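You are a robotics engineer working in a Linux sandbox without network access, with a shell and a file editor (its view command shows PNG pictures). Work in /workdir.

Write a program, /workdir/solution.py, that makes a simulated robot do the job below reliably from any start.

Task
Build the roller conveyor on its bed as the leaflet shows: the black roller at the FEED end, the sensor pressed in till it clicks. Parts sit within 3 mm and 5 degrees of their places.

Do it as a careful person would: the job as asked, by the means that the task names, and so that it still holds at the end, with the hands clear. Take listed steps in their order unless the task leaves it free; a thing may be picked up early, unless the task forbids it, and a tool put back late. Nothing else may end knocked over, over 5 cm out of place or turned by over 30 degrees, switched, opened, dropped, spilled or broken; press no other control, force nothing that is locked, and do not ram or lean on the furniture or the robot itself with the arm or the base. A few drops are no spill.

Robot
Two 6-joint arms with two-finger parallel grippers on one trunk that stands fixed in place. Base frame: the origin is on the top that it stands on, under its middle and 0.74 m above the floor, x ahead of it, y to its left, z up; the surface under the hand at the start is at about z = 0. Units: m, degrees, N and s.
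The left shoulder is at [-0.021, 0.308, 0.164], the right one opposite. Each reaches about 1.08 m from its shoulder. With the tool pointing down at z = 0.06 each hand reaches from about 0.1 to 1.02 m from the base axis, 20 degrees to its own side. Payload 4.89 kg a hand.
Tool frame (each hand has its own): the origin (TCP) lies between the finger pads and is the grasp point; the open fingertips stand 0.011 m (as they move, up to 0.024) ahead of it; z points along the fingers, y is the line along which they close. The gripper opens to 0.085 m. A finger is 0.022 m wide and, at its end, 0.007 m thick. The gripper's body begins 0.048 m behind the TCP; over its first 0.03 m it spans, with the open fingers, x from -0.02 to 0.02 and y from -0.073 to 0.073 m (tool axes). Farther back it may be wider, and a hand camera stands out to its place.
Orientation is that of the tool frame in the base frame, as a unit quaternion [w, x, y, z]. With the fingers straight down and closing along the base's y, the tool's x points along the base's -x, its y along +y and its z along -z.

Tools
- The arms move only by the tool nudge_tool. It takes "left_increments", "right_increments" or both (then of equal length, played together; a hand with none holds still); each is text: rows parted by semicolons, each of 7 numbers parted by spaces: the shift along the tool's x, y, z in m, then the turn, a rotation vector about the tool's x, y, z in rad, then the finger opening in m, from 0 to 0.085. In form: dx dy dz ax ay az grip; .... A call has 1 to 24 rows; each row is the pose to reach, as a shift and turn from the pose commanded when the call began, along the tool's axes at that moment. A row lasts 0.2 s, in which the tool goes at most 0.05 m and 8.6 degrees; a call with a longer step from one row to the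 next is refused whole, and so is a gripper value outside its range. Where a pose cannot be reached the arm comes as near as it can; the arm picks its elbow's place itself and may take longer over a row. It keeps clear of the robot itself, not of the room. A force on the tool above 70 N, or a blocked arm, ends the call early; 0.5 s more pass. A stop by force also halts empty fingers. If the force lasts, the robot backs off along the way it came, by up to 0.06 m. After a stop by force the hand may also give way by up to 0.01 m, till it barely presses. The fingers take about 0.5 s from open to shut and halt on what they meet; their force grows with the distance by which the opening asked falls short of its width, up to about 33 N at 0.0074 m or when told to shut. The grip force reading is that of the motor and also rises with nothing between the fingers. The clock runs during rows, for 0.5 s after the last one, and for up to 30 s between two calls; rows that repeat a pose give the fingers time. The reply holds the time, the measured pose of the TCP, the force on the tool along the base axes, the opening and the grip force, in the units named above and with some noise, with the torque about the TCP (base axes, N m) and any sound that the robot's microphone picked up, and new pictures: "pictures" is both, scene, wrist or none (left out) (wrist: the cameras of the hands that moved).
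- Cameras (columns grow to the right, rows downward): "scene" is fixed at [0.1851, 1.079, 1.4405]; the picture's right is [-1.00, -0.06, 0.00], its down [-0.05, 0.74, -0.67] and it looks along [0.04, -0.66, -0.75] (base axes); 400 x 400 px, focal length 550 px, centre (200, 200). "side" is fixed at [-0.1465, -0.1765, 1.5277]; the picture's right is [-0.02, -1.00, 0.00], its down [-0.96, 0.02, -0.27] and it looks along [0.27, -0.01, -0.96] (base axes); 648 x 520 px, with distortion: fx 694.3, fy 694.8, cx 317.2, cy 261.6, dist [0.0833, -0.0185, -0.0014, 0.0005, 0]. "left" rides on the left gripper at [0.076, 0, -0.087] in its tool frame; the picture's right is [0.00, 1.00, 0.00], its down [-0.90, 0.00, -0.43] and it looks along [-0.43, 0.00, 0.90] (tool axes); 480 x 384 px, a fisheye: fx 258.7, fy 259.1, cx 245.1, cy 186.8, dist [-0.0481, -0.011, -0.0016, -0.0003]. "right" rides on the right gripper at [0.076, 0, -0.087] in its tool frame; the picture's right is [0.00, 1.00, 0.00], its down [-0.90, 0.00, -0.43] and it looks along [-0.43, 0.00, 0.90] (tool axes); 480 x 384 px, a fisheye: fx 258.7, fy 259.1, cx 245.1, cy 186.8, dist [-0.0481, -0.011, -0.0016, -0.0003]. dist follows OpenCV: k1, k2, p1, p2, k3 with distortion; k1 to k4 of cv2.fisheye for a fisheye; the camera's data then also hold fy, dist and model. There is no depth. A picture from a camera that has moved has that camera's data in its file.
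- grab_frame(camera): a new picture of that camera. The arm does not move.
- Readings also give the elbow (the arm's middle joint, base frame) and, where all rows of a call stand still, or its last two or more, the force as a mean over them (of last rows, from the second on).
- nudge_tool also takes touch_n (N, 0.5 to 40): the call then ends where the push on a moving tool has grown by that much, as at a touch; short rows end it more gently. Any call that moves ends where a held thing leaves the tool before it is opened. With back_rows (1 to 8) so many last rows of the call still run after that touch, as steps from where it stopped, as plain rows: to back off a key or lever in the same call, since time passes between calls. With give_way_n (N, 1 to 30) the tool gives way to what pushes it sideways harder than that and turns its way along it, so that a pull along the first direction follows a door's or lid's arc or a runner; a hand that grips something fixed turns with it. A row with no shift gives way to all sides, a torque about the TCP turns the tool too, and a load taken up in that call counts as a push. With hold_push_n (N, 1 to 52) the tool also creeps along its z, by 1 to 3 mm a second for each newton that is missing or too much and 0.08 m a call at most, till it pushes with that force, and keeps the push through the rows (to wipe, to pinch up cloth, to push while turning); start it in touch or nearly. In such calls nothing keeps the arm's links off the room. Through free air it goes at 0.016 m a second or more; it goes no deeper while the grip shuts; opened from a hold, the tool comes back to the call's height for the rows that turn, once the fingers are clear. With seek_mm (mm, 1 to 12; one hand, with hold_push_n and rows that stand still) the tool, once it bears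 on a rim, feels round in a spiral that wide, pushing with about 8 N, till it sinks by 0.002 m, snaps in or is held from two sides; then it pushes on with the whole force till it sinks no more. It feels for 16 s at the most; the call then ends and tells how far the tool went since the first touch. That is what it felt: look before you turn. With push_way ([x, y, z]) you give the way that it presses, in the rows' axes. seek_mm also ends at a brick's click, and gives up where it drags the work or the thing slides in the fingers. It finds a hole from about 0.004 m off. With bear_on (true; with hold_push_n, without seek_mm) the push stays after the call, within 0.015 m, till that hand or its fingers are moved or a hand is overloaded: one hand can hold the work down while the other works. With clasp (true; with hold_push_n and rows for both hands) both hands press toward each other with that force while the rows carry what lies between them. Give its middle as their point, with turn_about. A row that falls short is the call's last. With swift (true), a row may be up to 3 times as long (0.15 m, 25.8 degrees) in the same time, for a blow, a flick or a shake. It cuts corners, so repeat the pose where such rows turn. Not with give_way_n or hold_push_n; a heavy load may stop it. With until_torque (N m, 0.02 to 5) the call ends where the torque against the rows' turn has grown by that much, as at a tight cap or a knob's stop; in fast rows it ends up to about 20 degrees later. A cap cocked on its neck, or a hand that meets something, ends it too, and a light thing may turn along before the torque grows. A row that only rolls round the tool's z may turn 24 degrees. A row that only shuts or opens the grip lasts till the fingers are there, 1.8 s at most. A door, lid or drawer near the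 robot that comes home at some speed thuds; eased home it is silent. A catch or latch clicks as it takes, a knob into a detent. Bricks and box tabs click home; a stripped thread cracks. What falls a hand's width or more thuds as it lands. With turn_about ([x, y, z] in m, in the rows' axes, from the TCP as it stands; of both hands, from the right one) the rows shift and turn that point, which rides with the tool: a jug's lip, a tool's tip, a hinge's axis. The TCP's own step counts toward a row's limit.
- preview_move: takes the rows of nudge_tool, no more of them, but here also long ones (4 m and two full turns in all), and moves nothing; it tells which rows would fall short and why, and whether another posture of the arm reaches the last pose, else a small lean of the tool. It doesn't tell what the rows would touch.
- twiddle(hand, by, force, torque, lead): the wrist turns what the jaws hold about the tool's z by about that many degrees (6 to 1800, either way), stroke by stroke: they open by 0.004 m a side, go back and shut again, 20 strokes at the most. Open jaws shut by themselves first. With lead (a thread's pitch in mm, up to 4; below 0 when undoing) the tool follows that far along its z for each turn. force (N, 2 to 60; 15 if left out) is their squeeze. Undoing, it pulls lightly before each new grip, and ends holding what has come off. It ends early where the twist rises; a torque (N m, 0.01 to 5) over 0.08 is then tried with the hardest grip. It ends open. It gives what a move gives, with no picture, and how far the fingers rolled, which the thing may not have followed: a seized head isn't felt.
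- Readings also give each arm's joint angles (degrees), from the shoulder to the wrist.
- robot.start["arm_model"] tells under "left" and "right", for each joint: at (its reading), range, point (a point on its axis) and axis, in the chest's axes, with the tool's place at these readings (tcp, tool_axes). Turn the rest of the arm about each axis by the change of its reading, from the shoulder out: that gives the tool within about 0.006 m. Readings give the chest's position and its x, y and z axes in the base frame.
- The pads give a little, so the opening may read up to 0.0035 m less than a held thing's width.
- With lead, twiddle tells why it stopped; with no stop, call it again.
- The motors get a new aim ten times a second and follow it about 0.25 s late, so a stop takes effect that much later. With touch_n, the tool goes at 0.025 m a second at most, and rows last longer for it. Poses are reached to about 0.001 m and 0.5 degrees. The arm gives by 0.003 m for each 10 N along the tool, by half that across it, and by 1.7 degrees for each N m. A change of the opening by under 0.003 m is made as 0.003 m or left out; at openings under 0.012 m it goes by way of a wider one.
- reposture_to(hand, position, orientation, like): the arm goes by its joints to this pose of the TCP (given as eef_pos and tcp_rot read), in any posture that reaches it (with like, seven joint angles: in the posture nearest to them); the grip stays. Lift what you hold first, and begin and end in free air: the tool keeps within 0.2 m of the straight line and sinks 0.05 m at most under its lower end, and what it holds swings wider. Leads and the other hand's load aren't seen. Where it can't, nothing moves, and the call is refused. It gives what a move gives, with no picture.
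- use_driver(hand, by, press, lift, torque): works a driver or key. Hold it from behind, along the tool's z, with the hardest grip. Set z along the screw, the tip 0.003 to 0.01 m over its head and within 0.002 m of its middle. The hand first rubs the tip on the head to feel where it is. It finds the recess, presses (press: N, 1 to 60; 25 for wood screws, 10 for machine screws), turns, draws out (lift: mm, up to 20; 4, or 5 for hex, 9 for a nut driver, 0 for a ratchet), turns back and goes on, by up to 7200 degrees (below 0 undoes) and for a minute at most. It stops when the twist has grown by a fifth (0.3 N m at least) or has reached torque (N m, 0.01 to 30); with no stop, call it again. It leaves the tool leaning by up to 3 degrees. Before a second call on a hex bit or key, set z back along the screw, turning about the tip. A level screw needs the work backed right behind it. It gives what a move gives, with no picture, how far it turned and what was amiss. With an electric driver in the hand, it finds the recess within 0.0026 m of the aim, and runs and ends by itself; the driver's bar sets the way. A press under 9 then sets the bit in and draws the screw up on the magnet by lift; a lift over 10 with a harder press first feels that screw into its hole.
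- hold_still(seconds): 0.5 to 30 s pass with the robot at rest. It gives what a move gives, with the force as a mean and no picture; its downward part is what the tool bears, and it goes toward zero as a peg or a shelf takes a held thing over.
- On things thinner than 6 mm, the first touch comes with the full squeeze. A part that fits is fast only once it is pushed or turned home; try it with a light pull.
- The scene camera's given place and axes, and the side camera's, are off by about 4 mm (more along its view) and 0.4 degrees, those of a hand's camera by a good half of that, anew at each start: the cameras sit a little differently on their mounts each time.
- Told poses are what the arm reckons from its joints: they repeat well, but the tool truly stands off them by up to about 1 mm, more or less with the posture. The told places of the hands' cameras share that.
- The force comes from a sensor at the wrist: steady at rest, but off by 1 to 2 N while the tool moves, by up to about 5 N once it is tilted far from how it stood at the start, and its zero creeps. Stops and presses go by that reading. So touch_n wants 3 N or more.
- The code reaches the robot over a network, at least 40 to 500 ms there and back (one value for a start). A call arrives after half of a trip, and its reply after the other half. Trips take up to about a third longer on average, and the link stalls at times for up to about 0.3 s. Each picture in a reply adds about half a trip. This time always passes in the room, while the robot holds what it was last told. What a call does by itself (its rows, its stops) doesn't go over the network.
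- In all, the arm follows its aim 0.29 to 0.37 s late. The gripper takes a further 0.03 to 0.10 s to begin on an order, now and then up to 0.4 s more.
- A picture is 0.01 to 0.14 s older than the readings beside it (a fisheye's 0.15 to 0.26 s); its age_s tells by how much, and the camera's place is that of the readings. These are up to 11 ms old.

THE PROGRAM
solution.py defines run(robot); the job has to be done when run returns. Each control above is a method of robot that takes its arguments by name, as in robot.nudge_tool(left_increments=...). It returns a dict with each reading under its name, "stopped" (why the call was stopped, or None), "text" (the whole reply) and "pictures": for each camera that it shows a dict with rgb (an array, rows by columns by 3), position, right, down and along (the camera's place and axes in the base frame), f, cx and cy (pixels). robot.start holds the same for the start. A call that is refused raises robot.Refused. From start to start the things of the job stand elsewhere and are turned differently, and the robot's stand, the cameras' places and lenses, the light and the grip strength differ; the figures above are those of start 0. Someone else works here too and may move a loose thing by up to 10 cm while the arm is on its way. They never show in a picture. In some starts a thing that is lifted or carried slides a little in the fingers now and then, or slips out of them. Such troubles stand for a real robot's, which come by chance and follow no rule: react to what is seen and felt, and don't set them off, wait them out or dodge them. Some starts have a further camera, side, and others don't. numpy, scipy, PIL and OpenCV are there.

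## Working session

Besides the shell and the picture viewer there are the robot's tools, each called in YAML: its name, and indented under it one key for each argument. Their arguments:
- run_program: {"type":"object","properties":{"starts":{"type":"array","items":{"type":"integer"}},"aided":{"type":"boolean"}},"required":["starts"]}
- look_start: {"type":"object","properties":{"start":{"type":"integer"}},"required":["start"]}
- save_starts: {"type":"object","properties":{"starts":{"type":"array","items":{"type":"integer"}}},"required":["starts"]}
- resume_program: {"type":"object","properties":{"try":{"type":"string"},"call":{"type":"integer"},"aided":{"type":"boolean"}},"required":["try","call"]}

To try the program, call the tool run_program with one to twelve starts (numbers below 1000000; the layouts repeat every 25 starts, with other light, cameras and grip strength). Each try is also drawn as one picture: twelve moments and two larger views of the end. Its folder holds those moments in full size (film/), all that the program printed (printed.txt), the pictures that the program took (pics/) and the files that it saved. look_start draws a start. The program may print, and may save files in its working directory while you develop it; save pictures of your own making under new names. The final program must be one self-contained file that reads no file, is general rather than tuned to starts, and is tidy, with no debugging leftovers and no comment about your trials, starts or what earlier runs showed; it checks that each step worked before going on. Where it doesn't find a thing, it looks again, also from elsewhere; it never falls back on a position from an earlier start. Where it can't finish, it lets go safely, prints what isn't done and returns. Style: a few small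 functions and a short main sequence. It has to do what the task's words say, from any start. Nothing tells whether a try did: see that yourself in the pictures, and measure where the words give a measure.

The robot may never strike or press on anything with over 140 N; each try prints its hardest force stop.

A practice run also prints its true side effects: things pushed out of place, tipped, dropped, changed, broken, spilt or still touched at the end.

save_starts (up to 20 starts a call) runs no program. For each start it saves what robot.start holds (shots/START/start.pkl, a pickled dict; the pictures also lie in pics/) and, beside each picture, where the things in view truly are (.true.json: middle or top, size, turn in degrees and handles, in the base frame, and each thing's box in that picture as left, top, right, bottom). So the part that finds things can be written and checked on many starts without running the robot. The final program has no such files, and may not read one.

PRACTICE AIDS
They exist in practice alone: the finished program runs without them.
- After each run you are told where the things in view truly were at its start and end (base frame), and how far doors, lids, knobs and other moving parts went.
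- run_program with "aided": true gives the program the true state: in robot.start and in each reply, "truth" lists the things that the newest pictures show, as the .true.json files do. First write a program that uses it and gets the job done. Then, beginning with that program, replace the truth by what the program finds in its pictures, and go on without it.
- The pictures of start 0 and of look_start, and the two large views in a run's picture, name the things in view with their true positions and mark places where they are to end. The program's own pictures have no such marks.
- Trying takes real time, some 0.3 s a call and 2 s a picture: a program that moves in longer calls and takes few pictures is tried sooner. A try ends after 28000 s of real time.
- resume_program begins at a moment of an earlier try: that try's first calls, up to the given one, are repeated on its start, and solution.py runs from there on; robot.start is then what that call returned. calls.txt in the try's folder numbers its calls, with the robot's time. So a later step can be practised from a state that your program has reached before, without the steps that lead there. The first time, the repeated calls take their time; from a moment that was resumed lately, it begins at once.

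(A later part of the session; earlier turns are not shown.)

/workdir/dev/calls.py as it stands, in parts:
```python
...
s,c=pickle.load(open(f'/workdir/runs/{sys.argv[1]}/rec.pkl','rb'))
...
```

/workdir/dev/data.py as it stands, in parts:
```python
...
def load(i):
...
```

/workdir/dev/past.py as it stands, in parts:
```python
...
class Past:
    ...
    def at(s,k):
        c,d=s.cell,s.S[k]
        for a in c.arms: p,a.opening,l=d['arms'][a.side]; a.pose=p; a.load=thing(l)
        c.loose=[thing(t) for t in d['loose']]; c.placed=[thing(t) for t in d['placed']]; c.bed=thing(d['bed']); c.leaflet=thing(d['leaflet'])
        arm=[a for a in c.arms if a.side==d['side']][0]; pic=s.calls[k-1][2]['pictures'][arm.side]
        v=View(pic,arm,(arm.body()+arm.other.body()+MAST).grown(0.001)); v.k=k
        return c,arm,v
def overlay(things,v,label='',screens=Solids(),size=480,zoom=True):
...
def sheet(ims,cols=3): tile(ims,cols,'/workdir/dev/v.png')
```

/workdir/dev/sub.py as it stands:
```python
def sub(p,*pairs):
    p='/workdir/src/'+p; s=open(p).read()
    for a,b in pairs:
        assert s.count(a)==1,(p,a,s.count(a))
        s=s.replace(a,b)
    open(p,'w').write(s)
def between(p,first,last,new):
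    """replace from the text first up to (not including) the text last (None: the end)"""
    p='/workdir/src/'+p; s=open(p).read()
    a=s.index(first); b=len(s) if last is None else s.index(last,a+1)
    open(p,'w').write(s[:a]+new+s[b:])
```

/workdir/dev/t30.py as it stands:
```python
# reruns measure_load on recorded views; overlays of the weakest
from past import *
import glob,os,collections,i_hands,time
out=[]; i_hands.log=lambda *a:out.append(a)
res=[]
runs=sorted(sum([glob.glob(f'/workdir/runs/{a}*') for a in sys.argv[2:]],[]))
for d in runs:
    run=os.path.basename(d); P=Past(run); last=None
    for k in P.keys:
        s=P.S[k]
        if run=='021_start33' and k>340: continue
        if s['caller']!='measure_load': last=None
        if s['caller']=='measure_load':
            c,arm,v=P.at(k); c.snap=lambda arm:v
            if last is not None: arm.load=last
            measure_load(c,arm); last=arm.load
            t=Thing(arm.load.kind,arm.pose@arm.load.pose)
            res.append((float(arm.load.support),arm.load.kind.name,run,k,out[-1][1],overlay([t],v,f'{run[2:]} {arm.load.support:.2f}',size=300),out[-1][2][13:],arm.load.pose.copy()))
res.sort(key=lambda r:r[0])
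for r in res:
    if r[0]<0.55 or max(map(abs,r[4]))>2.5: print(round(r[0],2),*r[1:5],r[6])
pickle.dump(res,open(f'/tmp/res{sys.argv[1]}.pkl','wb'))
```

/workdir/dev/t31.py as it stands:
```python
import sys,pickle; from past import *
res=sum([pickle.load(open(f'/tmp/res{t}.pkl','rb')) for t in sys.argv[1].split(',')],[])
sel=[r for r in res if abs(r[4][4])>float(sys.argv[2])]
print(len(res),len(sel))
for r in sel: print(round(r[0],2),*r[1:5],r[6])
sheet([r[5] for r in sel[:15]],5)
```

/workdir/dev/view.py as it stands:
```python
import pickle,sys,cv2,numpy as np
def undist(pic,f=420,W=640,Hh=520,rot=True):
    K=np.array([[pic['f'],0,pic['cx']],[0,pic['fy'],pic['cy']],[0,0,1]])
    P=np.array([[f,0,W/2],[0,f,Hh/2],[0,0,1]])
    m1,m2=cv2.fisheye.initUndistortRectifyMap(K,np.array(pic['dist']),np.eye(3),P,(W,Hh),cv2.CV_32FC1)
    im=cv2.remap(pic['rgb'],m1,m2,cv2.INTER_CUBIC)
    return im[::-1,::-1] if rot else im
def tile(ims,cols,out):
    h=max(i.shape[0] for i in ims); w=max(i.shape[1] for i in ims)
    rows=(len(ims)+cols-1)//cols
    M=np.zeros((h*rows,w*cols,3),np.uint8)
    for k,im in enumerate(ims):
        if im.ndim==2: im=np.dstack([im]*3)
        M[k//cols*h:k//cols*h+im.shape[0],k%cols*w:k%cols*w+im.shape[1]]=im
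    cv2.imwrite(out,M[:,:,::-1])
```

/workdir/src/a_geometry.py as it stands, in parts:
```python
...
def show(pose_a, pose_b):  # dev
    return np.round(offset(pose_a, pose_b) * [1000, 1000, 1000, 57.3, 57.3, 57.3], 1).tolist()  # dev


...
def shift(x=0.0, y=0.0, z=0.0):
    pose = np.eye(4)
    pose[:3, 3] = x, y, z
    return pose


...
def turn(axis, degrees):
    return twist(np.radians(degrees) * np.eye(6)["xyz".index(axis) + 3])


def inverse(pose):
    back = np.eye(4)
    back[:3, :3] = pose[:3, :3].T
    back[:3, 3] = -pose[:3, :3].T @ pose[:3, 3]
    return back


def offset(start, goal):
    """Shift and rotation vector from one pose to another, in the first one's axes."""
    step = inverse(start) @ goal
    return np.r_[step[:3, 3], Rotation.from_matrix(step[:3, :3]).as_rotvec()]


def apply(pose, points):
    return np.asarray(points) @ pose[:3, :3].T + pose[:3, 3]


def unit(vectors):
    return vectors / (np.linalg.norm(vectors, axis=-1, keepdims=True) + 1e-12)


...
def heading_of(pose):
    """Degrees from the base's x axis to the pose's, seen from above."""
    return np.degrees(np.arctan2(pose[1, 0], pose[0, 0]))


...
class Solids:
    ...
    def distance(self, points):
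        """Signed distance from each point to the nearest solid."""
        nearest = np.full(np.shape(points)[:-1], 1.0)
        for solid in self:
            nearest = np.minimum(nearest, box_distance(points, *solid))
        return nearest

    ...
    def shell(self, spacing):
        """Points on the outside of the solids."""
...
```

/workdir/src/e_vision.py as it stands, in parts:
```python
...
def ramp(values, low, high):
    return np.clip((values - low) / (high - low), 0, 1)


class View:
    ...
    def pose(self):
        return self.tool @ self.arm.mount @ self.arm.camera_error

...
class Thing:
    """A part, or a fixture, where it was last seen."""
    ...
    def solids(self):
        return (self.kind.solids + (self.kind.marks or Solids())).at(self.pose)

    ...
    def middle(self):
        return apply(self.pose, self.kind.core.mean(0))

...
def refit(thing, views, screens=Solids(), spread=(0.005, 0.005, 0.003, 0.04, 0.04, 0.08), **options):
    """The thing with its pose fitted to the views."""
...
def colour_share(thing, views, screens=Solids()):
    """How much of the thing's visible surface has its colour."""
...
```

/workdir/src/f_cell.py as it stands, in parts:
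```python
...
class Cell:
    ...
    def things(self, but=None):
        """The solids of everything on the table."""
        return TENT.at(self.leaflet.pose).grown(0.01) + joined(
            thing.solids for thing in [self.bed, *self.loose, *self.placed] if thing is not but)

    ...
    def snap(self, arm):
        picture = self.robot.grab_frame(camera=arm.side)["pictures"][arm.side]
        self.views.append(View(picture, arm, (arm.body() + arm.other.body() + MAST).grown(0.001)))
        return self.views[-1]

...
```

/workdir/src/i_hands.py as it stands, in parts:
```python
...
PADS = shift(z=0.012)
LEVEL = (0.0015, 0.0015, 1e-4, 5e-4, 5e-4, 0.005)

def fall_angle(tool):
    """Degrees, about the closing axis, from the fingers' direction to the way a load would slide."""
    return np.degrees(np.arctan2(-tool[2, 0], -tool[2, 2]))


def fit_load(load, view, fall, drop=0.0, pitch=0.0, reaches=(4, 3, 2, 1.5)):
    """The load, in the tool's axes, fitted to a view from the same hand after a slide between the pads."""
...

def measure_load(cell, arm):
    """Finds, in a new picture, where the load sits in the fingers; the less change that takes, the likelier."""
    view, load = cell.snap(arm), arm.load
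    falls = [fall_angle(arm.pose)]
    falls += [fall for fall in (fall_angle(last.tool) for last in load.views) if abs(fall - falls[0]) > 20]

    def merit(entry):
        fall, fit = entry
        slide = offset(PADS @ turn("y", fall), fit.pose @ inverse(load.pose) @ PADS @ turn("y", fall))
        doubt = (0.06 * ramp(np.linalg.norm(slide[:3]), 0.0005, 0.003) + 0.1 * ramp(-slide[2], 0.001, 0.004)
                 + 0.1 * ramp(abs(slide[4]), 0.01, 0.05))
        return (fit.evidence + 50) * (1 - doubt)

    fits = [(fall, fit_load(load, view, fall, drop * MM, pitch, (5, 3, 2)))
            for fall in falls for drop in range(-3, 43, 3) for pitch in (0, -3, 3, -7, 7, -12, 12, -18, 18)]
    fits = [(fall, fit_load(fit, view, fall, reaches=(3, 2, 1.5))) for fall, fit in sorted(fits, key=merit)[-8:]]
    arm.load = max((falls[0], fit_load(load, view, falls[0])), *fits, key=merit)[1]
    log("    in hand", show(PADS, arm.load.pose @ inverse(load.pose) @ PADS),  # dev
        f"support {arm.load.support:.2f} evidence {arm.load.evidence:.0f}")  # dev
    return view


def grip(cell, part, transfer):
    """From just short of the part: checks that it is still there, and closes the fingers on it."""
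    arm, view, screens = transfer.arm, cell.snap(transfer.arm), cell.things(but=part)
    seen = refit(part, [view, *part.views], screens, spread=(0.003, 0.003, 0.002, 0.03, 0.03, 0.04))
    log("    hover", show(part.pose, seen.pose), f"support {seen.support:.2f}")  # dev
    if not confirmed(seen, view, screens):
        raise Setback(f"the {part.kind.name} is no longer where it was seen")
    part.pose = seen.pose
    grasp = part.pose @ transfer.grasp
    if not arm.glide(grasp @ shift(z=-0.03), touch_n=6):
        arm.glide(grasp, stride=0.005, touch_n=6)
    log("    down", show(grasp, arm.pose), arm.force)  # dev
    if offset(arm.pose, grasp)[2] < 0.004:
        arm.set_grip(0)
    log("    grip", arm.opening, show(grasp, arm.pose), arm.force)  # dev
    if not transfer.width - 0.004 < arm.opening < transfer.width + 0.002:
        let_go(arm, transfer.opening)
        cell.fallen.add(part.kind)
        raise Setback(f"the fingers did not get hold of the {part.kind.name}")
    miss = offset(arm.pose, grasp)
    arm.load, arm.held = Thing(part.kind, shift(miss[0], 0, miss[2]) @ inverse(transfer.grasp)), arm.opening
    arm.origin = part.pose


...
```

View /workdir/dev/v.png

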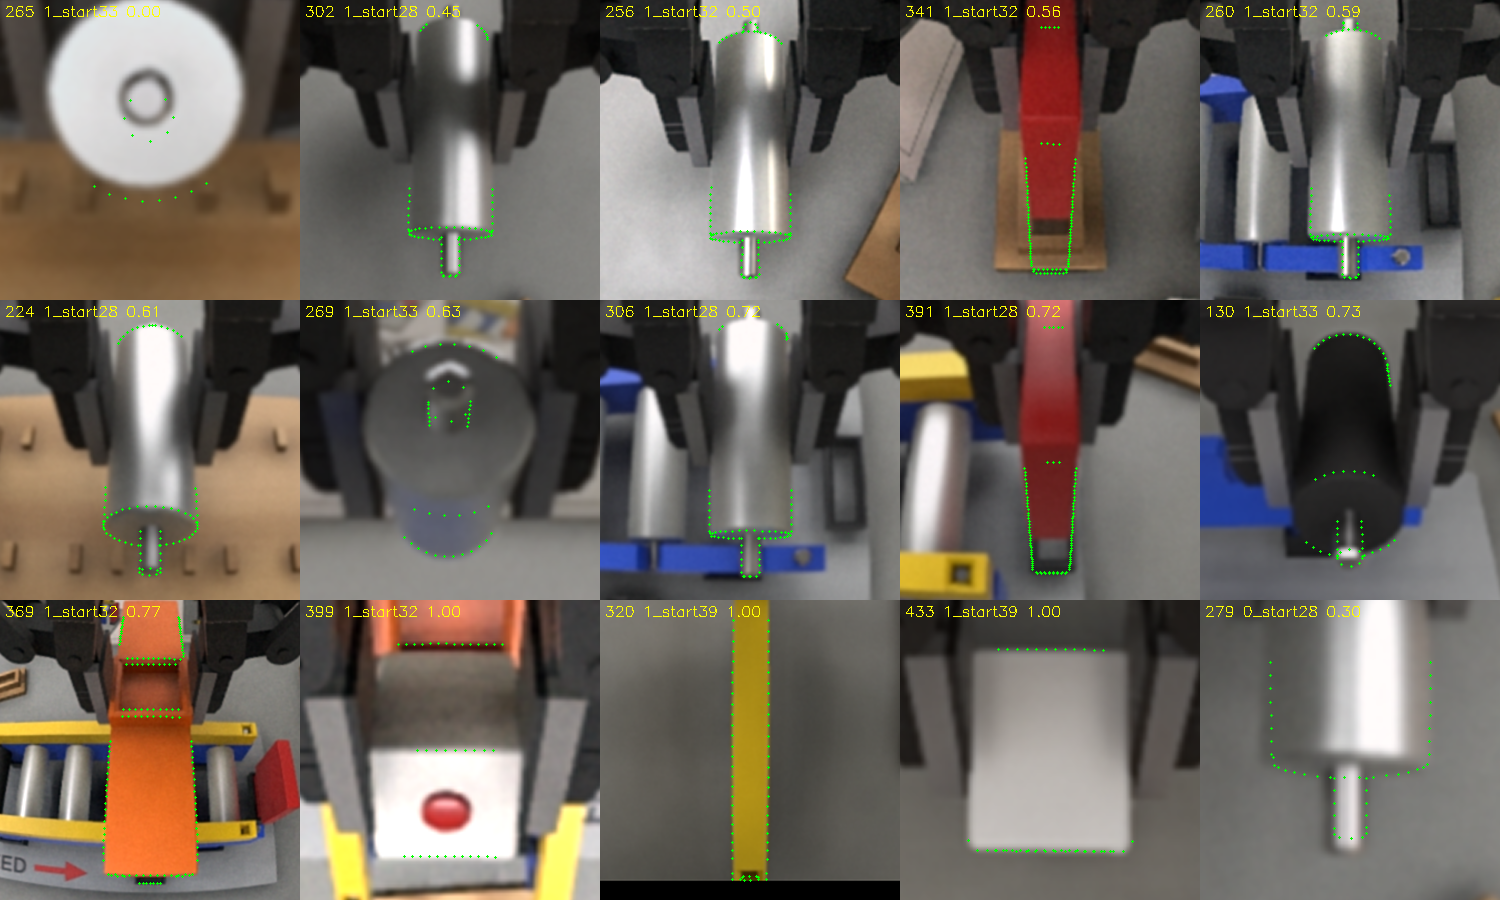

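```bash
cd /workdir && grep -v preview runs/021_start33/printed.txt | grep -n "#25[0-9]\|#26[0-9]\|#27[0-5]" | cut -c1-200; cat dev/calls.py; python dev/calls.py 021_start33 256 270 | cut -c1-260; grep -h "lean" runs/02*/printed.txt runs/019*/printed.txt | grep -o "\[.*\]" | sort | uniq -c | sort -rn | head -40
```

```text
100:      #252      #255    look silver roller [0.193 0.434 0.018] 0.14 2 [([0.1937, 0.4362, 0.0171], 0.72)]
103:      #260    hover [-0.2, -0.3, 1.0, 0.0, -0.4, 0.3] support 0.68
107:      #265    in hand [18.3, -0.2, 34.0, 0.0, -0.2, -0.0] support 0.07 best 0.07
108:      #269    in hand [20.5, -0.2, 36.5, 0.0, -0.0, -0.1] support 0.19 best 0.19
111:      #275    bed [-0.2, -0.2, 0.1, 0.0, -0.0, -0.1] 0.76
import pickle,sys,numpy as np
s,c=pickle.load(open(f'/workdir/runs/{sys.argv[1]}/rec.pkl','rb'))
lo,hi=int(sys.argv[2]),int(sys.argv[3])
for i,(n,k,r) in enumerate(c):
    if lo<=i+1<=hi:
        side='left' if 'left_increments' in k or k.get('camera')=='left' else 'right'
        if n=='nudge_tool' and not isinstance(r,str):
            extra=[l for l in r['text'].split('\n') if not l.startswith(('time_s','left','right','chest'))]
            print(i+1,r['time_s'],side,len(k[side+'_increments'].split(';')),{a:b for a,b in k.items() if 'incr' not in a and a!='push_way'},r[side+'_eef_pos'],r[side+'_grip_width'],r[side+'_ft_force'],[e[:170] for e in extra])
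        elif n!='preview_move': print(i+1,n,side)
256 489.9 left 4 {} [0.2233, 0.3649, 0.1384] 0.0462 [-0.3, 0.7, -1.7] []
258 494.3 left 17 {} [0.2256, 0.4119, 0.1752] 0.0462 [-1.0, -1.3, -0.2] []
259 498.2 left 16 {} [0.2242, 0.441, 0.0723] 0.0462 [-0.7, -1.9, 0.1] []
260 grab_frame left
261 500.1 left 5 {'touch_n': 6} [0.2173, 0.4394, 0.0598] 0.0462 [-0.4, -1.7, 0.3] []
262 502.8 left 10 {'touch_n': 6} [0.2028, 0.4372, 0.034] 0.0462 [-0.8, -1.6, 0.4] []
263 504.4 left 4 {} [0.2029, 0.4372, 0.0342] 0.0235 [-0.9, -1.6, 0.9] []
264 506.8 left 8 {} [0.2031, 0.4373, 0.0641] 0.0235 [2.2, -2.7, -6.3] []
265 grab_frame left
267 511.4 left 17 {} [0.3576, 0.3189, 0.156] 0.0235 [-0.8, 0.2, -1.2] []
268 515.5 left 17 {} [0.2998, 0.0004, 0.1569] 0.0235 [0.2, 1.9, -0.3] []
269 grab_frame left
270 517.8 left 6 {} [0.2996, 0.001, 0.1976] 0.0235 [0.0, 2.2, -0.9] []
     10 [-0.     0.     0.037]
      8 [-0.04   0.     0.028]
      8 [-0.    -0.012  0.02 ]
      8 [-0.    -0.     0.077]
      8 [-0.     0.     0.047]
      7 [-0.    -0.     0.015]
      6 [-0.    -0.013  0.023]
      6 [-0.    -0.005  0.018]
      6 [-0.     0.     0.019]
      6 [-0.     0.     0.015]
      6 [ 0.014 -0.     0.019]
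      5 [0.006 0.    0.03 ]
      5 [-0.016  0.     0.006]
      5 [-0.    -0.012  0.021]
      5 [-0.     0.     0.028]
      4 [-0.    -0.005  0.019]
      4 [-0.    -0.     0.063]
      4 [ 0.004 -0.     0.015]
      3 [0.014 0.    0.019]
      3 [0.011 0.    0.028]
      3 [0.004 0.    0.015]
      3 [-0.08   0.     0.028]
      3 [-0.04   0.     0.031]
      3 [-0.005  0.     0.027]
      3 [-0.    -0.     0.122]
      3 [-0.     0.     0.034]
      3 [ 0.014 -0.     0.023]
      2 [0.04  0.    0.028]
      2 [0.005 0.    0.027]
      2 [-0.045  0.     0.027]
      2 [-0.006  0.     0.03 ]
      2 [-0.    -0.     0.019]
      2 [-0.     0.     0.031]
      2 [ 0.009 -0.     0.016]
      2 [ 0.005 -0.005  0.017]
      1 [0.085 0.    0.027]
      1 [0.08  0.    0.028]
      1 [0.051 0.    0.028]
      1 [0.019 0.    0.019]
      1 [0.018 0.    0.026]
```

```bash
cd /workdir && sed -n 100,112p runs/021_start33/printed.txt | cut -c1-200; cd dev; python - <<'E'
import pickle,glob,numpy as np
# forces just after the lift, over all recorded picks
for d in sorted(glob.glob('/workdir/runs/0[12][901]*')):
    try: s,c=pickle.load(open(d+'/rec.pkl','rb'))
    except Exception: continue
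    out=[]
    for i,(n,k,r) in enumerate(c):
        if n=='nudge_tool' and not isinstance(r,str) and 'touch_n' not in k and 'hold_push_n' not in k:
            side='left' if 'left_increments' in k else 'right'
            f=np.array(r[side+'_ft_force'])
            if np.linalg.norm(f)>5.5 and len(k[side+'_increments'].split(';'))>4: out.append((i+1,f.tolist(),r[side+'_grip_width']))
    print(d[-12:],out[:12])
E
```

```text
      #252      #255    look silver roller [0.193 0.434 0.018] 0.14 2 [([0.1937, 0.4362, 0.0171], 0.72)]
    lookalikes [0.72]
  left lean 30 0.046 0.0285 0.3 [ 0.009 -0.     0.016]
      #260    hover [-0.2, -0.3, 1.0, 0.0, -0.4, 0.3] support 0.68
    confirm silver roller support 0.46 share 0.31
    down [0.3, 0.1, -0.2, -0.0, 0.0, -0.4] [-0.8 -1.6  0.4]
    grip 0.0235 [0.3, 0.1, -0.4, 0.0, 0.3, -0.3] [-0.9 -1.6  0.9]
      #265    in hand [18.3, -0.2, 34.0, 0.0, -0.2, -0.0] support 0.07 best 0.07
      #269    in hand [20.5, -0.2, 36.5, 0.0, -0.0, -0.1] support 0.19 best 0.19
    bed [0.2, -0.3, 0.1, 0.0, -0.0, 0.1] 0.76
    lowered [-0.1  0.5 -2.9] [ 0.4  1.8 -0.1]
      #275    bed [-0.2, -0.2, 0.1, 0.0, -0.0, -0.1] 0.76
    placed silver roller [0.6, -0.5, -0.1, -0.0, 0.0, -0.0] 0.8 support 0.21
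/010_start17 []
/011_start17 []
/019_start26 []
/019_start28 []
/019_start46 []
/020_start28 []
/020_start46 []
/021_start28 []
/021_start32 []
/021_start33 [(264, [2.2, -2.7, -6.3], 0.0235)]
/021_start39 []
```

```bash
cd /workdir/dev && cat pics.py; python pics.py 021_start33 252 255 260 265 269 275
```

```text
import pickle,sys,numpy as np,cv2
from view import tile
s,c=pickle.load(open(f'/workdir/runs/{sys.argv[1]}/rec.pkl','rb'))
ims=[]
for k in sys.argv[2:]:
    p=list(c[int(k)-1][2]['pictures'].values())[0]; im=np.ascontiguousarray(p['rgb'][::-1,::-1]); cv2.putText(im,k,(4,16),0,0.6,(255,255,0),2); ims.append(im)
tile(ims,3,'/workdir/dev/v.png')
```

View /workdir/dev/v.png

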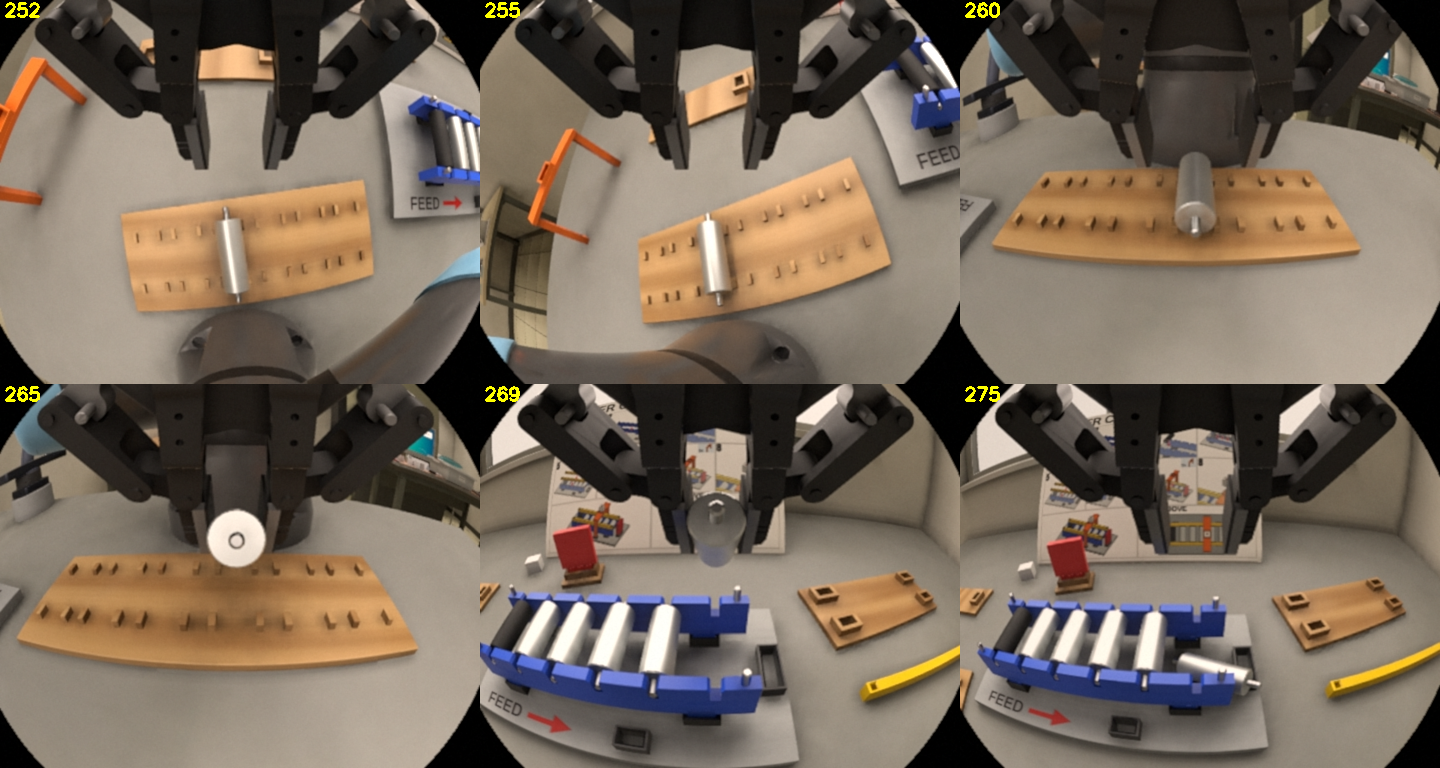

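```bash
cd /workdir/dev && python - <<'E'
from past import *
P=Past('021_start33'); c,arm,v=P.at(260)
print(arm.shoulder, P.start['chest position'], P.start['arm_model']['left']['point'][0])
for t in c.loose:
    print(t.kind.name,np.round(t.middle,3),round(heading_of(t.pose)), np.round(arm.foot.distance(apply(t.pose,t.kind.solids.shell(0.003))).min(),4))
print(arm.pose.round(3))
E
python calls.py 021_start33 248 258 | cut -c1-200; ls ../runs/021_start33; tail -30 ../runs/021_start33/*.txt | cut -c1-200 | tail -50
```

```text
[0.0599 0.42   0.164 ] [-0.0001, -0.0, 0.164] [0.06, 0.42, 0.0]
silver roller [0.194 0.436 0.017] 8 0.014
guide rail [ 0.283 -0.261  0.01 ] 93 0.5184
guide rail [ 0.183 -0.293  0.009] 112 0.5239
end stop [0.473 0.195 0.045] 14 0.3711
sensor arch [0.305 0.656 0.083] 66 0.235
sensor [0.496 0.314 0.012] 68 0.354
[[ 0.857  0.144 -0.495  0.224]
 [ 0.126 -0.99  -0.071  0.441]
 [-0.5   -0.001 -0.866  0.072]
 [ 0.     0.     0.     1.   ]]
248 469.4 left 8 {} [0.3423, 0.0406, 0.1064] 0.0289 [-1.3, -1.8, -0.3] []
249 grab_frame left
251 473.9 left 18 {} [0.2679, 0.4337, 0.1382] 0.0286 [-1.2, -1.1, 0.3] []
252 grab_frame left
254 476.8 left 10 {} [0.2234, 0.365, 0.1385] 0.0286 [-0.4, 0.6, -1.7] []
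255 grab_frame left
256 489.9 left 4 {} [0.2233, 0.3649, 0.1384] 0.0462 [-0.3, 0.7, -1.7] []
258 494.3 left 17 {} [0.2256, 0.4119, 0.1752] 0.0462 [-1.0, -1.3, -0.2] []
calls.txt
film
film.png
pics
printed.txt
rec.pkl
solution.py
states.pkltail: option used in invalid context -- 3
```

```bash
cd /workdir/dev && python - <<'E'
from past import *
P=Past('021_start33')
for k in (262,263,264,267,268):
    r=P.calls[k-1][2]; print(k,r['left_eef_pos'],r['left_ft_force'],r['left_wrist_torque'],r['left_finger_force'],r['left_joint angles'],r['left_elbow'])
r0,r1=P.calls[262][2],P.calls[263][2]
F=np.subtract(r1['left_ft_force'],r0['left_ft_force']); T=np.subtract(r1['left_wrist_torque'],r0['left_wrist_torque'])
print(F,T,'point',np.array(r1['left_eef_pos'])+np.cross(F,T)/(F@F),'dir',unit(F))
E
ls ../runs/021_start33/film
```

```text
262 [0.2028, 0.4372, 0.034] [-0.8, -1.6, 0.4] [0.23, -0.18, -0.11] 0.0 [-38.3, -19.7, 0.0, 154.3, 108.6, 104.1, 153.8] [-0.048, 0.3259, 0.5639]
263 [0.2029, 0.4372, 0.0342] [-0.9, -1.6, 0.9] [0.24, -0.22, -0.11] 35.4 [-38.4, -19.9, 0.0, 154.4, 108.6, 104.1, 153.6] [-0.049, 0.3251, 0.564]
264 [0.2031, 0.4373, 0.0641] [2.2, -2.7, -6.3] [0.26, -0.52, -0.1] 36.0 [-38.7, -26.2, 0.0, 151.4, 99.9, 103.8, 153.3] [-0.0821, 0.297, 0.545]
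267 [0.3576, 0.3189, 0.156] [-0.8, 0.2, -1.2] [-0.03, -0.09, -0.06] 36.3 [8.6, -16.8, 0.0, 134.0, 113.2, 108.9, 102.7] [-0.0619, 0.4309, 0.571]
268 [0.2998, 0.0004, 0.1569] [0.2, 1.9, -0.3] [-0.26, 0.08, -0.14] 35.8 [55.9, 2.4, 0.0, 127.3, 147.4, 113.7, 52.0] [0.0641, 0.4009, 0.589]
[ 3.1 -1.1 -7.2] [ 0.02 -0.3   0.01] point [0.1684527  0.43450715 0.0496091 ] dir [ 0.39162147 -0.13896246 -0.90957246]
00_0s.png
01_39s.png
02_72s.png
03_119s.png
04_174s.png
05_225s.png
06_313s.png
07_387s.png
08_545s.png
09_764s.png
10_849s.png
11_971s.png
```

```bash
cd /workdir/dev && python - <<'E'
from sub import *
between('i_hands.py','def measure_load','def grip','''def measure_load(cell, arm):
    """Finds, in a new picture, where the load sits in the fingers; the less change that takes, the likelier."""
    view, load = cell.snap(arm), arm.load
    falls = [fall_angle(arm.pose)]
    falls += [fall for fall in (fall_angle(last.tool) for last in load.views) if abs(fall - falls[0]) > 20]

    def merit(entry):
        fall, fit = entry
        slide = offset(PADS @ turn("y", fall), fit.pose @ inverse(load.pose) @ PADS @ turn("y", fall))
        doubt = (0.06 * ramp(np.linalg.norm(slide[:3]), 0.0005, 0.003) + 0.1 * ramp(-slide[2], 0.001, 0.004)
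                 + 0.2 * ramp(abs(slide[4]), 0.01, 0.05) + 0.15 * ramp(abs(slide[4]), 0.07, 0.2))
        share = colour_share(Thing(load.kind, view.tool @ fit.pose), [view]) if load.kind.colour in HUES else 1
        return (fit.evidence + 50) * (1 - doubt) * share ** 2

    best = falls[0], fit_load(load, view, falls[0])
    for pitches in (0, -3, 3), (-7, 7, -12, 12, -18, 18, -25, 25, -33, 33, -42, 42):
        fits = sorted(((fall, fit_load(load, view, fall, drop * MM, pitch, (5, 3, 2)))
                       for fall in falls for drop in range(-3, 43, 3) for pitch in pitches), key=merit)
        best = max(best, *((fall, fit_load(fit, view, fall, reaches=(3, 2, 1.5))) for fall, fit in fits[-6:]), key=merit)
        if best[1].support > 0.6:
            break
    arm.load = best[1] if best[1].support > UNRECOGNISED else Thing(load.kind, load.pose)
    log("    in hand", show(PADS, best[1].pose @ inverse(load.pose) @ PADS),  # dev
        f"support {best[1].support:.2f} evidence {best[1].evidence:.0f}")  # dev
    return view


''')
sub('i_hands.py',('LEVEL = (','UNRECOGNISED = 0.15\nLEVEL = ('))
E
(python t30.py a 021 > /tmp/a.txt &  python t30.py b 019 020 > /tmp/b.txt; wait); python t31.py a,b 2; cat /tmp/a.txt /tmp/b.txt | sort -n | cut -c1-120
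```

```text
223 14
0.32 silver roller 021_start33 269 [2.9, 0.4, 5.4, -0.1, 24.6, 0.1] evidence 5
0.32 silver roller 021_start33 265 [4.4, 0.0, 8.1, 0.0, 42.0, 0.0] evidence 10
0.45 silver roller 021_start28 302 [-0.1, 0.4, -0.8, -0.1, 2.9, 0.3] evidence 30
0.6 silver roller 021_start28 227 [-0.3, 0.1, -0.9, -0.0, 2.7, -0.0] evidence 61
0.73 black roller 021_start33 130 [0.0, 0.1, 1.0, -0.1, 2.6, -0.2] evidence 60
1.0 sensor 021_start39 433 [-0.8, 0.1, -0.2, -0.1, 3.0, 0.1] evidence 77
0.23 silver roller 019_start28 324 [-0.1, -0.3, -0.3, 0.0, -25.1, -0.2] evidence -9
0.46 guide rail 020_start46 397 [-0.1, 0.2, 0.2, -0.0, -12.3, 0.1] evidence 186
0.48 silver roller 019_start28 328 [-0.2, 0.6, -0.2, -0.1, 25.3, 0.3] evidence 47
0.55 guide rail 020_start28 312 [-0.3, 0.6, -0.2, 0.0, 3.1, 0.0] evidence 193
0.62 end stop 020_start28 475 [0.1, 0.3, 9.9, -0.0, 18.5, 0.2] evidence 58
0.72 silver roller 019_start28 199 [-0.4, 0.5, -4.0, -0.0, 3.1, 0.1] evidence 66
0.81 silver roller 020_start46 150 [-0.1, -0.2, -1.0, 0.0, 2.4, -0.2] evidence 105
0.86 guide rail 019_start26 388 [-0.0, -0.0, -0.1, 0.4, -12.2, -0.8] evidence 161
0.19 guide rail 019_start26 385 [-0.2, 0.1, 0.3, -0.1, -0.3, 0.3] evidence 200
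0.22 guide rail 020_start46 404 [-0.0, 0.0, 0.0, 0.1, -0.1, -0.2] evidence 187
0.23 silver roller 019_start28 324 [-0.1, -0.3, -0.3, 0.0, -25.1, -0.2] evidence -9
0.28 end stop 021_start32 344 [-0.0, 0.2, -0.0, -0.1, -0.0, 0.1] evidence 15
0.3 silver roller 020_start28 279 [-0.1, -0.1, 0.3, 0.0, 0.0, -0.1] evidence -15
0.32 silver roller 021_start33 265 [4.4, 0.0, 8.1, 0.0, 42.0, 0.0] evidence 10
0.32 silver roller 021_start33 269 [2.9, 0.4, 5.4, -0.1, 24.6, 0.1] evidence 5
0.33 guide rail 021_start32 312 [-0.0, -0.1, -0.2, -0.1, -0.0, 0.3] evidence 236
0.42 guide rail 020_start28 366 [0.1, -0.0, 0.2, 0.0, 0.1, -0.0] evidence 224
0.43 guide rail 020_start28 315 [-0.1, 0.0, -0.1, 0.0, 0.1, -0.0] evidence 165
0.45 silver roller 021_start28 302 [-0.1, 0.4, -0.8, -0.1, 2.9, 0.3] evidence 30
0.46 guide rail 020_start46 397 [-0.1, 0.2, 0.2, -0.0, -12.3, 0.1] evidence 186
0.46 guide rail 021_start32 315 [-0.0, -0.0, -0.2, -0.0, 0.0, 0.0] evidence 213
0.46 silver roller 019_start28 226 [-0.5, 0.3, -0.6, -0.0, 0.3, 0.1] evidence 57
0.48 end stop 020_start28 572 [11.3, 0.4, 20.2, 0.1, 0.1, 0.3] evidence 54
0.48 end stop 020_start28 575 [0.0, 0.0, -0.1, 0.0, 0.0, 0.0] evidence 47
0.48 silver roller 019_start28 251 [-0.4, 0.1, -0.3, -0.0, 0.2, -0.2] evidence 40
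0.48 silver roller 019_start28 328 [-0.2, 0.6, -0.2, -0.1, 25.3, 0.3] evidence 47
0.49 silver roller 019_start28 248 [-0.9, 0.2, 1.1, -0.0, -0.3, 0.1] evidence 48
0.5 silver roller 020_start28 222 [-0.6, 0.3, -1.4, -0.0, -0.1, 0.3] evidence 69
0.5 silver roller 021_start32 256 [-0.3, 0.3, 0.0, 0.1, 0.1, -0.2] evidence 43
0.51 silver roller 021_start28 251 [-0.2, 0.2, 0.1, -0.0, 0.1, 0.0] evidence 62
0.52 guide rail 020_start46 394 [-0.0, -0.3, 0.3, -0.0, -0.1, 0.0] evidence 242
0.52 silver roller 020_start46 179 [-0.8, -0.1, -2.8, -0.0, 0.1, -0.1] evidence 51
0.53 silver roller 019_start46 206 [-0.2, -0.1, -0.2, 0.0, 0.1, -0.0] evidence 58
0.53 silver roller 021_start28 224 [-0.4, 0.3, -0.2, -0.0, 0.1, 0.4] evidence 45
0.53 silver roller 021_start39 241 [0.4, 0.1, 2.0, -0.0, -0.2, -0.1] evidence 46
0.54 silver roller 019_start26 183 [-0.2, 0.1, -0.4, -0.0, -0.3, -0.0] evidence 58
0.54 silver roller 019_start26 241 [-0.1, 0.1, -0.1, -0.0, -0.1, 0.1] evidence 53
0.54 silver roller 019_start28 153 [-0.2, 0.2, -0.1, -0.0, -0.2, 0.1] evidence 52
0.55 end stop 021_start32 341 [-0.5, 0.0, 8.6, -0.1, -0.4, 0.0] evidence 30
0.55 guide rail 020_start28 312 [-0.3, 0.6, -0.2, 0.0, 3.1, 0.0] evidence 193
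0.55 silver roller 021_start32 260 [0.3, -0.1, -0.8, -0.0, -0.2, 0.1] evidence 49
0.56 black roller 021_start33 127 [-1.0, 0.1, -3.3, -0.0, 0.0, 0.0] evidence 39
0.6 silver roller 021_start28 227 [-0.3, 0.1, -0.9, -0.0, 2.7, -0.0] evidence 61
0.61 black roller 020_start46 121 [-0.8, -0.2, -2.6, -0.0, 0.1, -0.1] evidence 47
0.62 end stop 020_start28 475 [0.1, 0.3, 9.9, -0.0, 18.5, 0.2] evidence 58
0.64 silver roller 020_start46 239 [-0.9, 0.2, -3.0, 0.0, -0.1, 0.1] evidence 50
0.66 sensor arch 021_start28 420 [3.6, -0.2, 1.4, 1.1, -0.3, 0.5] evidence 486
0.7 end stop 020_start28 501 [-0.0, 0.5, 3.3, -0.1, 0.0, 0.3] evidence 35
0.71 sensor 021_start32 399 [-33.5, 0.4, 9.5, -0.0, 0.4, -0.1] evidence 40
0.72 silver roller 019_start28 199 [-0.4, 0.5, -4.0, -0.0, 3.1, 0.1] evidence 66
0.73 black roller 021_start33 130 [0.0, 0.1, 1.0, -0.1, 2.6, -0.2] evidence 60
0.73 end stop 020_start46 429 [-0.4, 0.2, -3.7, 0.1, -0.2, 0.1] evidence 39
0.77 sensor 021_start39 436 [-6.4, -0.0, 9.5, -0.0, -0.3, 0.0] evidence 46
0.78 silver roller 021_start39 237 [-0.8, 0.1, -2.8, -0.0, 0.0, -0.0] evidence 85
0.86 guide rail 019_start26 388 [-0.0, -0.0, -0.1, 0.4, -12.2, -0.8] evidence 161
0.91 side frame 020_start46 97 [0.0, -0.0, 3.5, 0.0, 0.4, 0.1] evidence 301
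0.92 guide rail 021_start39 323 [0.9, 0.1, -3.2, 0.0, 0.1, -0.1] evidence 264
0.93 side frame 020_start46 94 [-0.2, -0.2, 22.5, 0.0, 0.4, -0.1] evidence 263
0.95 side frame 021_start28 108 [-0.8, 0.1, 33.5, -0.0, -0.3, 0.0] evidence 272
0.97 sensor 019_start26 472 [-1.2, 0.0, 2.6, -0.0, -0.4, 0.0] evidence 54
1.0 end stop 020_start46 432 [-0.6, -0.4, 5.8, 0.1, 0.4, -0.2] evidence 67
1.0 guide rail 019_start26 359 [0.0, 0.2, -3.1, -0.0, 0.0, 0.1] evidence 256
1.0 sensor 021_start39 433 [-0.8, 0.1, -0.2, -0.1, 3.0, 0.1] evidence 77
```

View /workdir/dev/v.png

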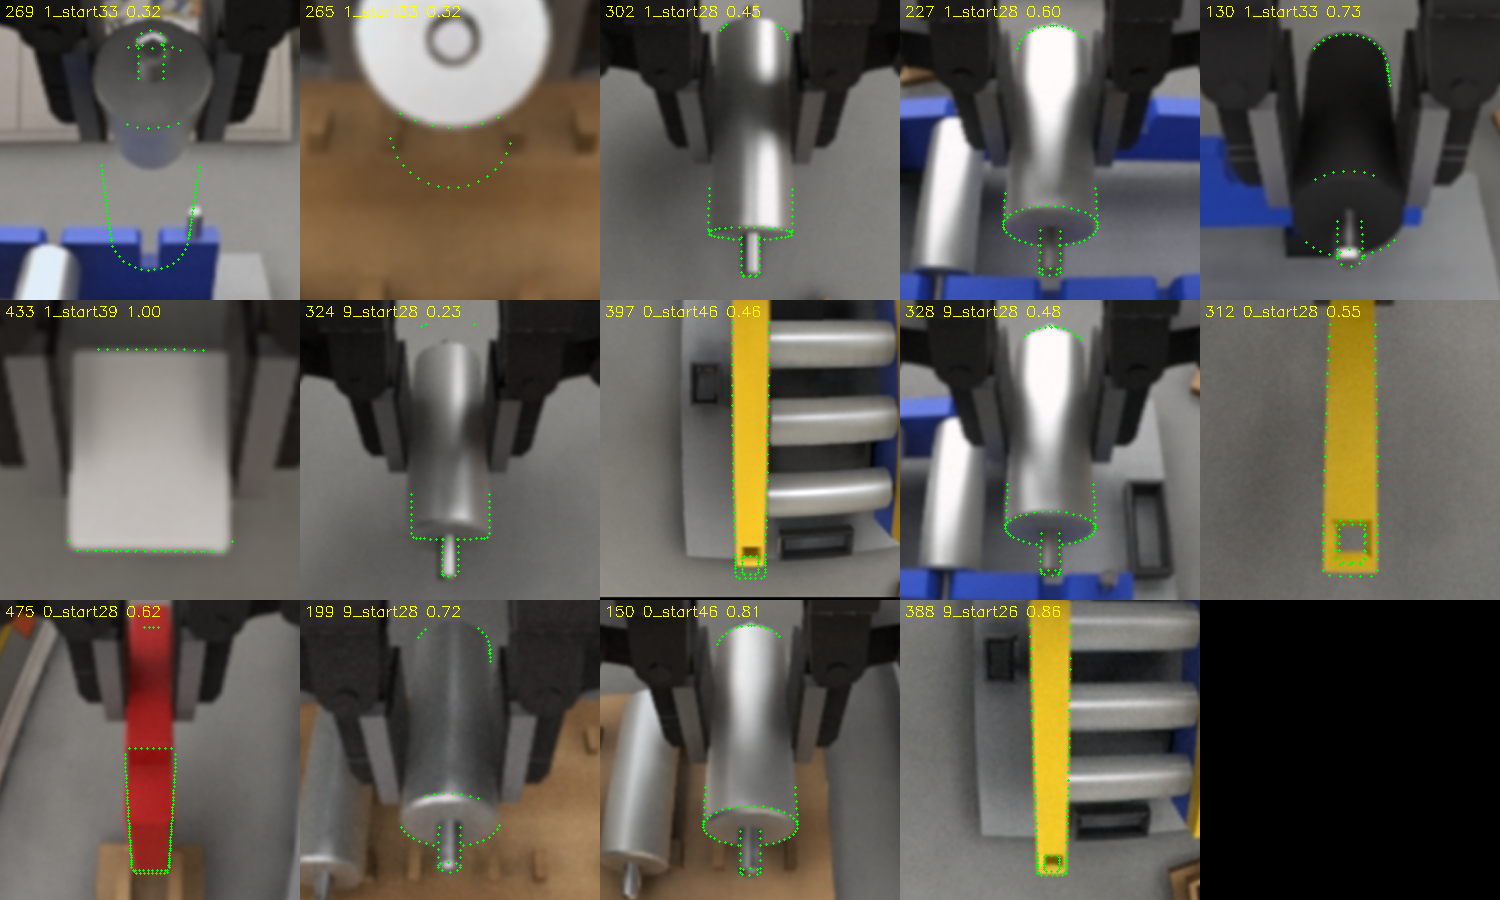

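```bash
cd /workdir/dev && cat > t32.py <<'E'
# loose rails/frames: as located at the pick vs multi-start along the length
from past import *
import glob,os
ims=[]
for d in sorted(sum([glob.glob(f'/workdir/runs/{a}*') for a in sys.argv[2:]],[])):
    run=os.path.basename(d); P=Past(run)
    for i,k in enumerate(P.keys):
        if P.S[k]['caller']=='grip':
            c,arm,v=P.at(k); part=c.loose[0]
            if part.kind.name not in sys.argv[1].split(','): continue
            ks=[j for j in P.keys[i-2:i] if P.S[j]['caller']=='look_at']
            views=[P.at(j)[2] for j in ks]; c,arm,v=P.at(k); part=c.loose[0]; scr=c.things(but=part)
            fits=[refit(Thing(part.kind,part.pose@shift(x*MM)),views,scr) for x in (0,-14,-7,7,14)]
            best=max(fits,key=lambda f:f.support)
            print(run,k,part.kind.name,[(round(offset(part.pose,f.pose)[0]*1000,1),round(float(f.support),2)) for f in fits],round(part.middle[2]*1000,1),round(best.middle[2]*1000,1))
            if abs(offset(part.pose,best.pose)[0])>0.0015: ims+= [overlay([part,best],w,run[2:],scr,size=400) for w in views]
if ims: sheet(ims[:12],4)
E
python t32.py "guide rail,side frame" 019 020 021
```

```text
020_start28 68 side frame [(np.float64(-0.0), 0.8), (np.float64(-8.2), 0.5), (np.float64(-6.2), 0.55), (np.float64(6.5), 0.51), (np.float64(9.9), 0.5)] 41.5 41.6
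020_start28 92 side frame [(np.float64(-0.0), 0.79), (np.float64(-6.4), 0.57), (np.float64(-6.3), 0.58), (np.float64(8.5), 0.51), (np.float64(9.6), 0.5)] 42.0 42.1
020_start28 307 guide rail [(np.float64(-0.0), 0.86), (np.float64(-13.3), 0.65), (np.float64(-7.7), 0.62), (np.float64(5.0), 0.65), (np.float64(12.5), 0.55)] 7.1 7.2
020_start28 336 guide rail [(np.float64(-0.1), 0.75), (np.float64(-12.5), 0.58), (np.float64(-2.7), 0.75), (np.float64(5.4), 0.69), (np.float64(12.7), 0.52)] 10.0 9.8
020_start28 358 guide rail [(np.float64(0.1), 0.65), (np.float64(-11.7), 0.53), (np.float64(-6.4), 0.63), (np.float64(5.4), 0.6), (np.float64(12.8), 0.48)] 12.1 12.8
020_start46 65 side frame [(np.float64(-0.0), 0.81), (np.float64(-10.7), 0.61), (np.float64(-6.9), 0.64), (np.float64(5.6), 0.65), (np.float64(8.7), 0.62)] 41.9 41.9
020_start46 89 side frame [(np.float64(-0.0), 0.84), (np.float64(-10.5), 0.53), (np.float64(-6.8), 0.57), (np.float64(1.7), 0.73), (np.float64(10.0), 0.59)] 41.1 41.1
020_start46 289 guide rail [(np.float64(0.1), 0.78), (np.float64(-11.6), 0.47), (np.float64(-2.0), 0.59), (np.float64(3.0), 0.57), (np.float64(11.6), 0.47)] 8.5 8.6
020_start46 340 guide rail [(np.float64(-0.3), 0.75), (np.float64(-12.3), 0.53), (np.float64(-0.4), 0.75), (np.float64(0.8), 0.75), (np.float64(12.0), 0.47)] 9.2 9.2
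020_start46 389 guide rail [(np.float64(0.0), 0.84), (np.float64(-11.8), 0.63), (np.float64(-7.5), 0.63), (np.float64(0.2), 0.86), (np.float64(13.0), 0.55)] 9.0 9.1
021_start28 68 side frame [(np.float64(-0.0), 0.8), (np.float64(-7.6), 0.52), (np.float64(-6.4), 0.53), (np.float64(6.3), 0.51), (np.float64(9.8), 0.48)] 41.2 41.2
021_start28 93 side frame [(np.float64(0.1), 0.79), (np.float64(-6.6), 0.58), (np.float64(-5.6), 0.57), (np.float64(9.1), 0.52), (np.float64(9.7), 0.51)] 42.6 42.7
021_start28 327 guide rail [(np.float64(-0.3), 0.81), (np.float64(-14.0), 0.56), (np.float64(-5.4), 0.66), (np.float64(6.1), 0.64), (np.float64(12.0), 0.56)] 12.0 13.9
021_start28 359 guide rail [(np.float64(0.0), 0.77), (np.float64(-12.3), 0.58), (np.float64(-5.6), 0.68), (np.float64(5.2), 0.68), (np.float64(12.5), 0.58)] 9.3 9.5
021_start32 65 side frame [(np.float64(-0.0), 0.86), (np.float64(-11.5), 0.51), (np.float64(-6.4), 0.6), (np.float64(3.9), 0.65), (np.float64(10.2), 0.59)] 41.5 41.5
021_start32 89 side frame [(np.float64(0.0), 0.87), (np.float64(-12.2), 0.51), (np.float64(-6.7), 0.59), (np.float64(5.2), 0.59), (np.float64(9.8), 0.61)] 41.5 41.5
021_start32 279 guide rail [(np.float64(0.0), 0.76), (np.float64(-11.9), 0.5), (np.float64(-2.9), 0.67), (np.float64(5.3), 0.66), (np.float64(12.9), 0.58)] 8.5 9.3
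021_start32 307 guide rail [(np.float64(0.3), 0.6), (np.float64(-10.4), 0.34), (np.float64(-5.8), 0.54), (np.float64(7.6), 0.78), (np.float64(13.1), 0.6)] 9.3 9.2
021_start33 66 side frame [(np.float64(-0.0), 0.73), (np.float64(-10.2), 0.54), (np.float64(-7.5), 0.56), (np.float64(8.7), 0.57), (np.float64(8.9), 0.57)] 42.1 42.2
021_start33 91 side frame [(np.float64(-0.0), 0.83), (np.float64(-8.2), 0.5), (np.float64(-6.8), 0.53), (np.float64(6.3), 0.51), (np.float64(9.7), 0.48)] 42.1 42.1
021_start33 293 guide rail [(np.float64(-0.4), 0.78), (np.float64(-11.1), 0.47), (np.float64(-1.4), 0.75), (np.float64(2.9), 0.7), (np.float64(12.1), 0.48)] 7.9 8.0
021_start33 321 guide rail [(np.float64(-0.2), 0.8), (np.float64(-12.4), 0.55), (np.float64(-6.0), 0.6), (np.float64(6.4), 0.67), (np.float64(12.9), 0.56)] 11.3 12.2
021_start33 377 guide rail [(np.float64(0.6), 0.77), (np.float64(-12.7), 0.53), (np.float64(-2.0), 0.67), (np.float64(5.7), 0.68), (np.float64(11.9), 0.58)] 12.2 11.9
021_start39 65 side frame [(np.float64(-0.0), 0.81), (np.float64(-10.1), 0.56), (np.float64(-5.6), 0.59), (np.float64(5.7), 0.63), (np.float64(9.5), 0.6)] 42.1 42.2
021_start39 89 side frame [(np.float64(-0.0), 0.84), (np.float64(-10.0), 0.53), (np.float64(-6.3), 0.58), (np.float64(0.5), 0.83), (np.float64(10.5), 0.56)] 41.1 41.2
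021_start39 287 guide rail [(np.float64(-0.3), 0.76), (np.float64(-12.6), 0.48), (np.float64(-2.9), 0.62), (np.float64(5.2), 0.55), (np.float64(12.5), 0.47)] 10.5 10.6
021_start39 315 guide rail [(np.float64(0.0), 0.82), (np.float64(-11.4), 0.54), (np.float64(-2.7), 0.7), (np.float64(4.7), 0.67), (np.float64(12.8), 0.55)] 8.3 8.3
```

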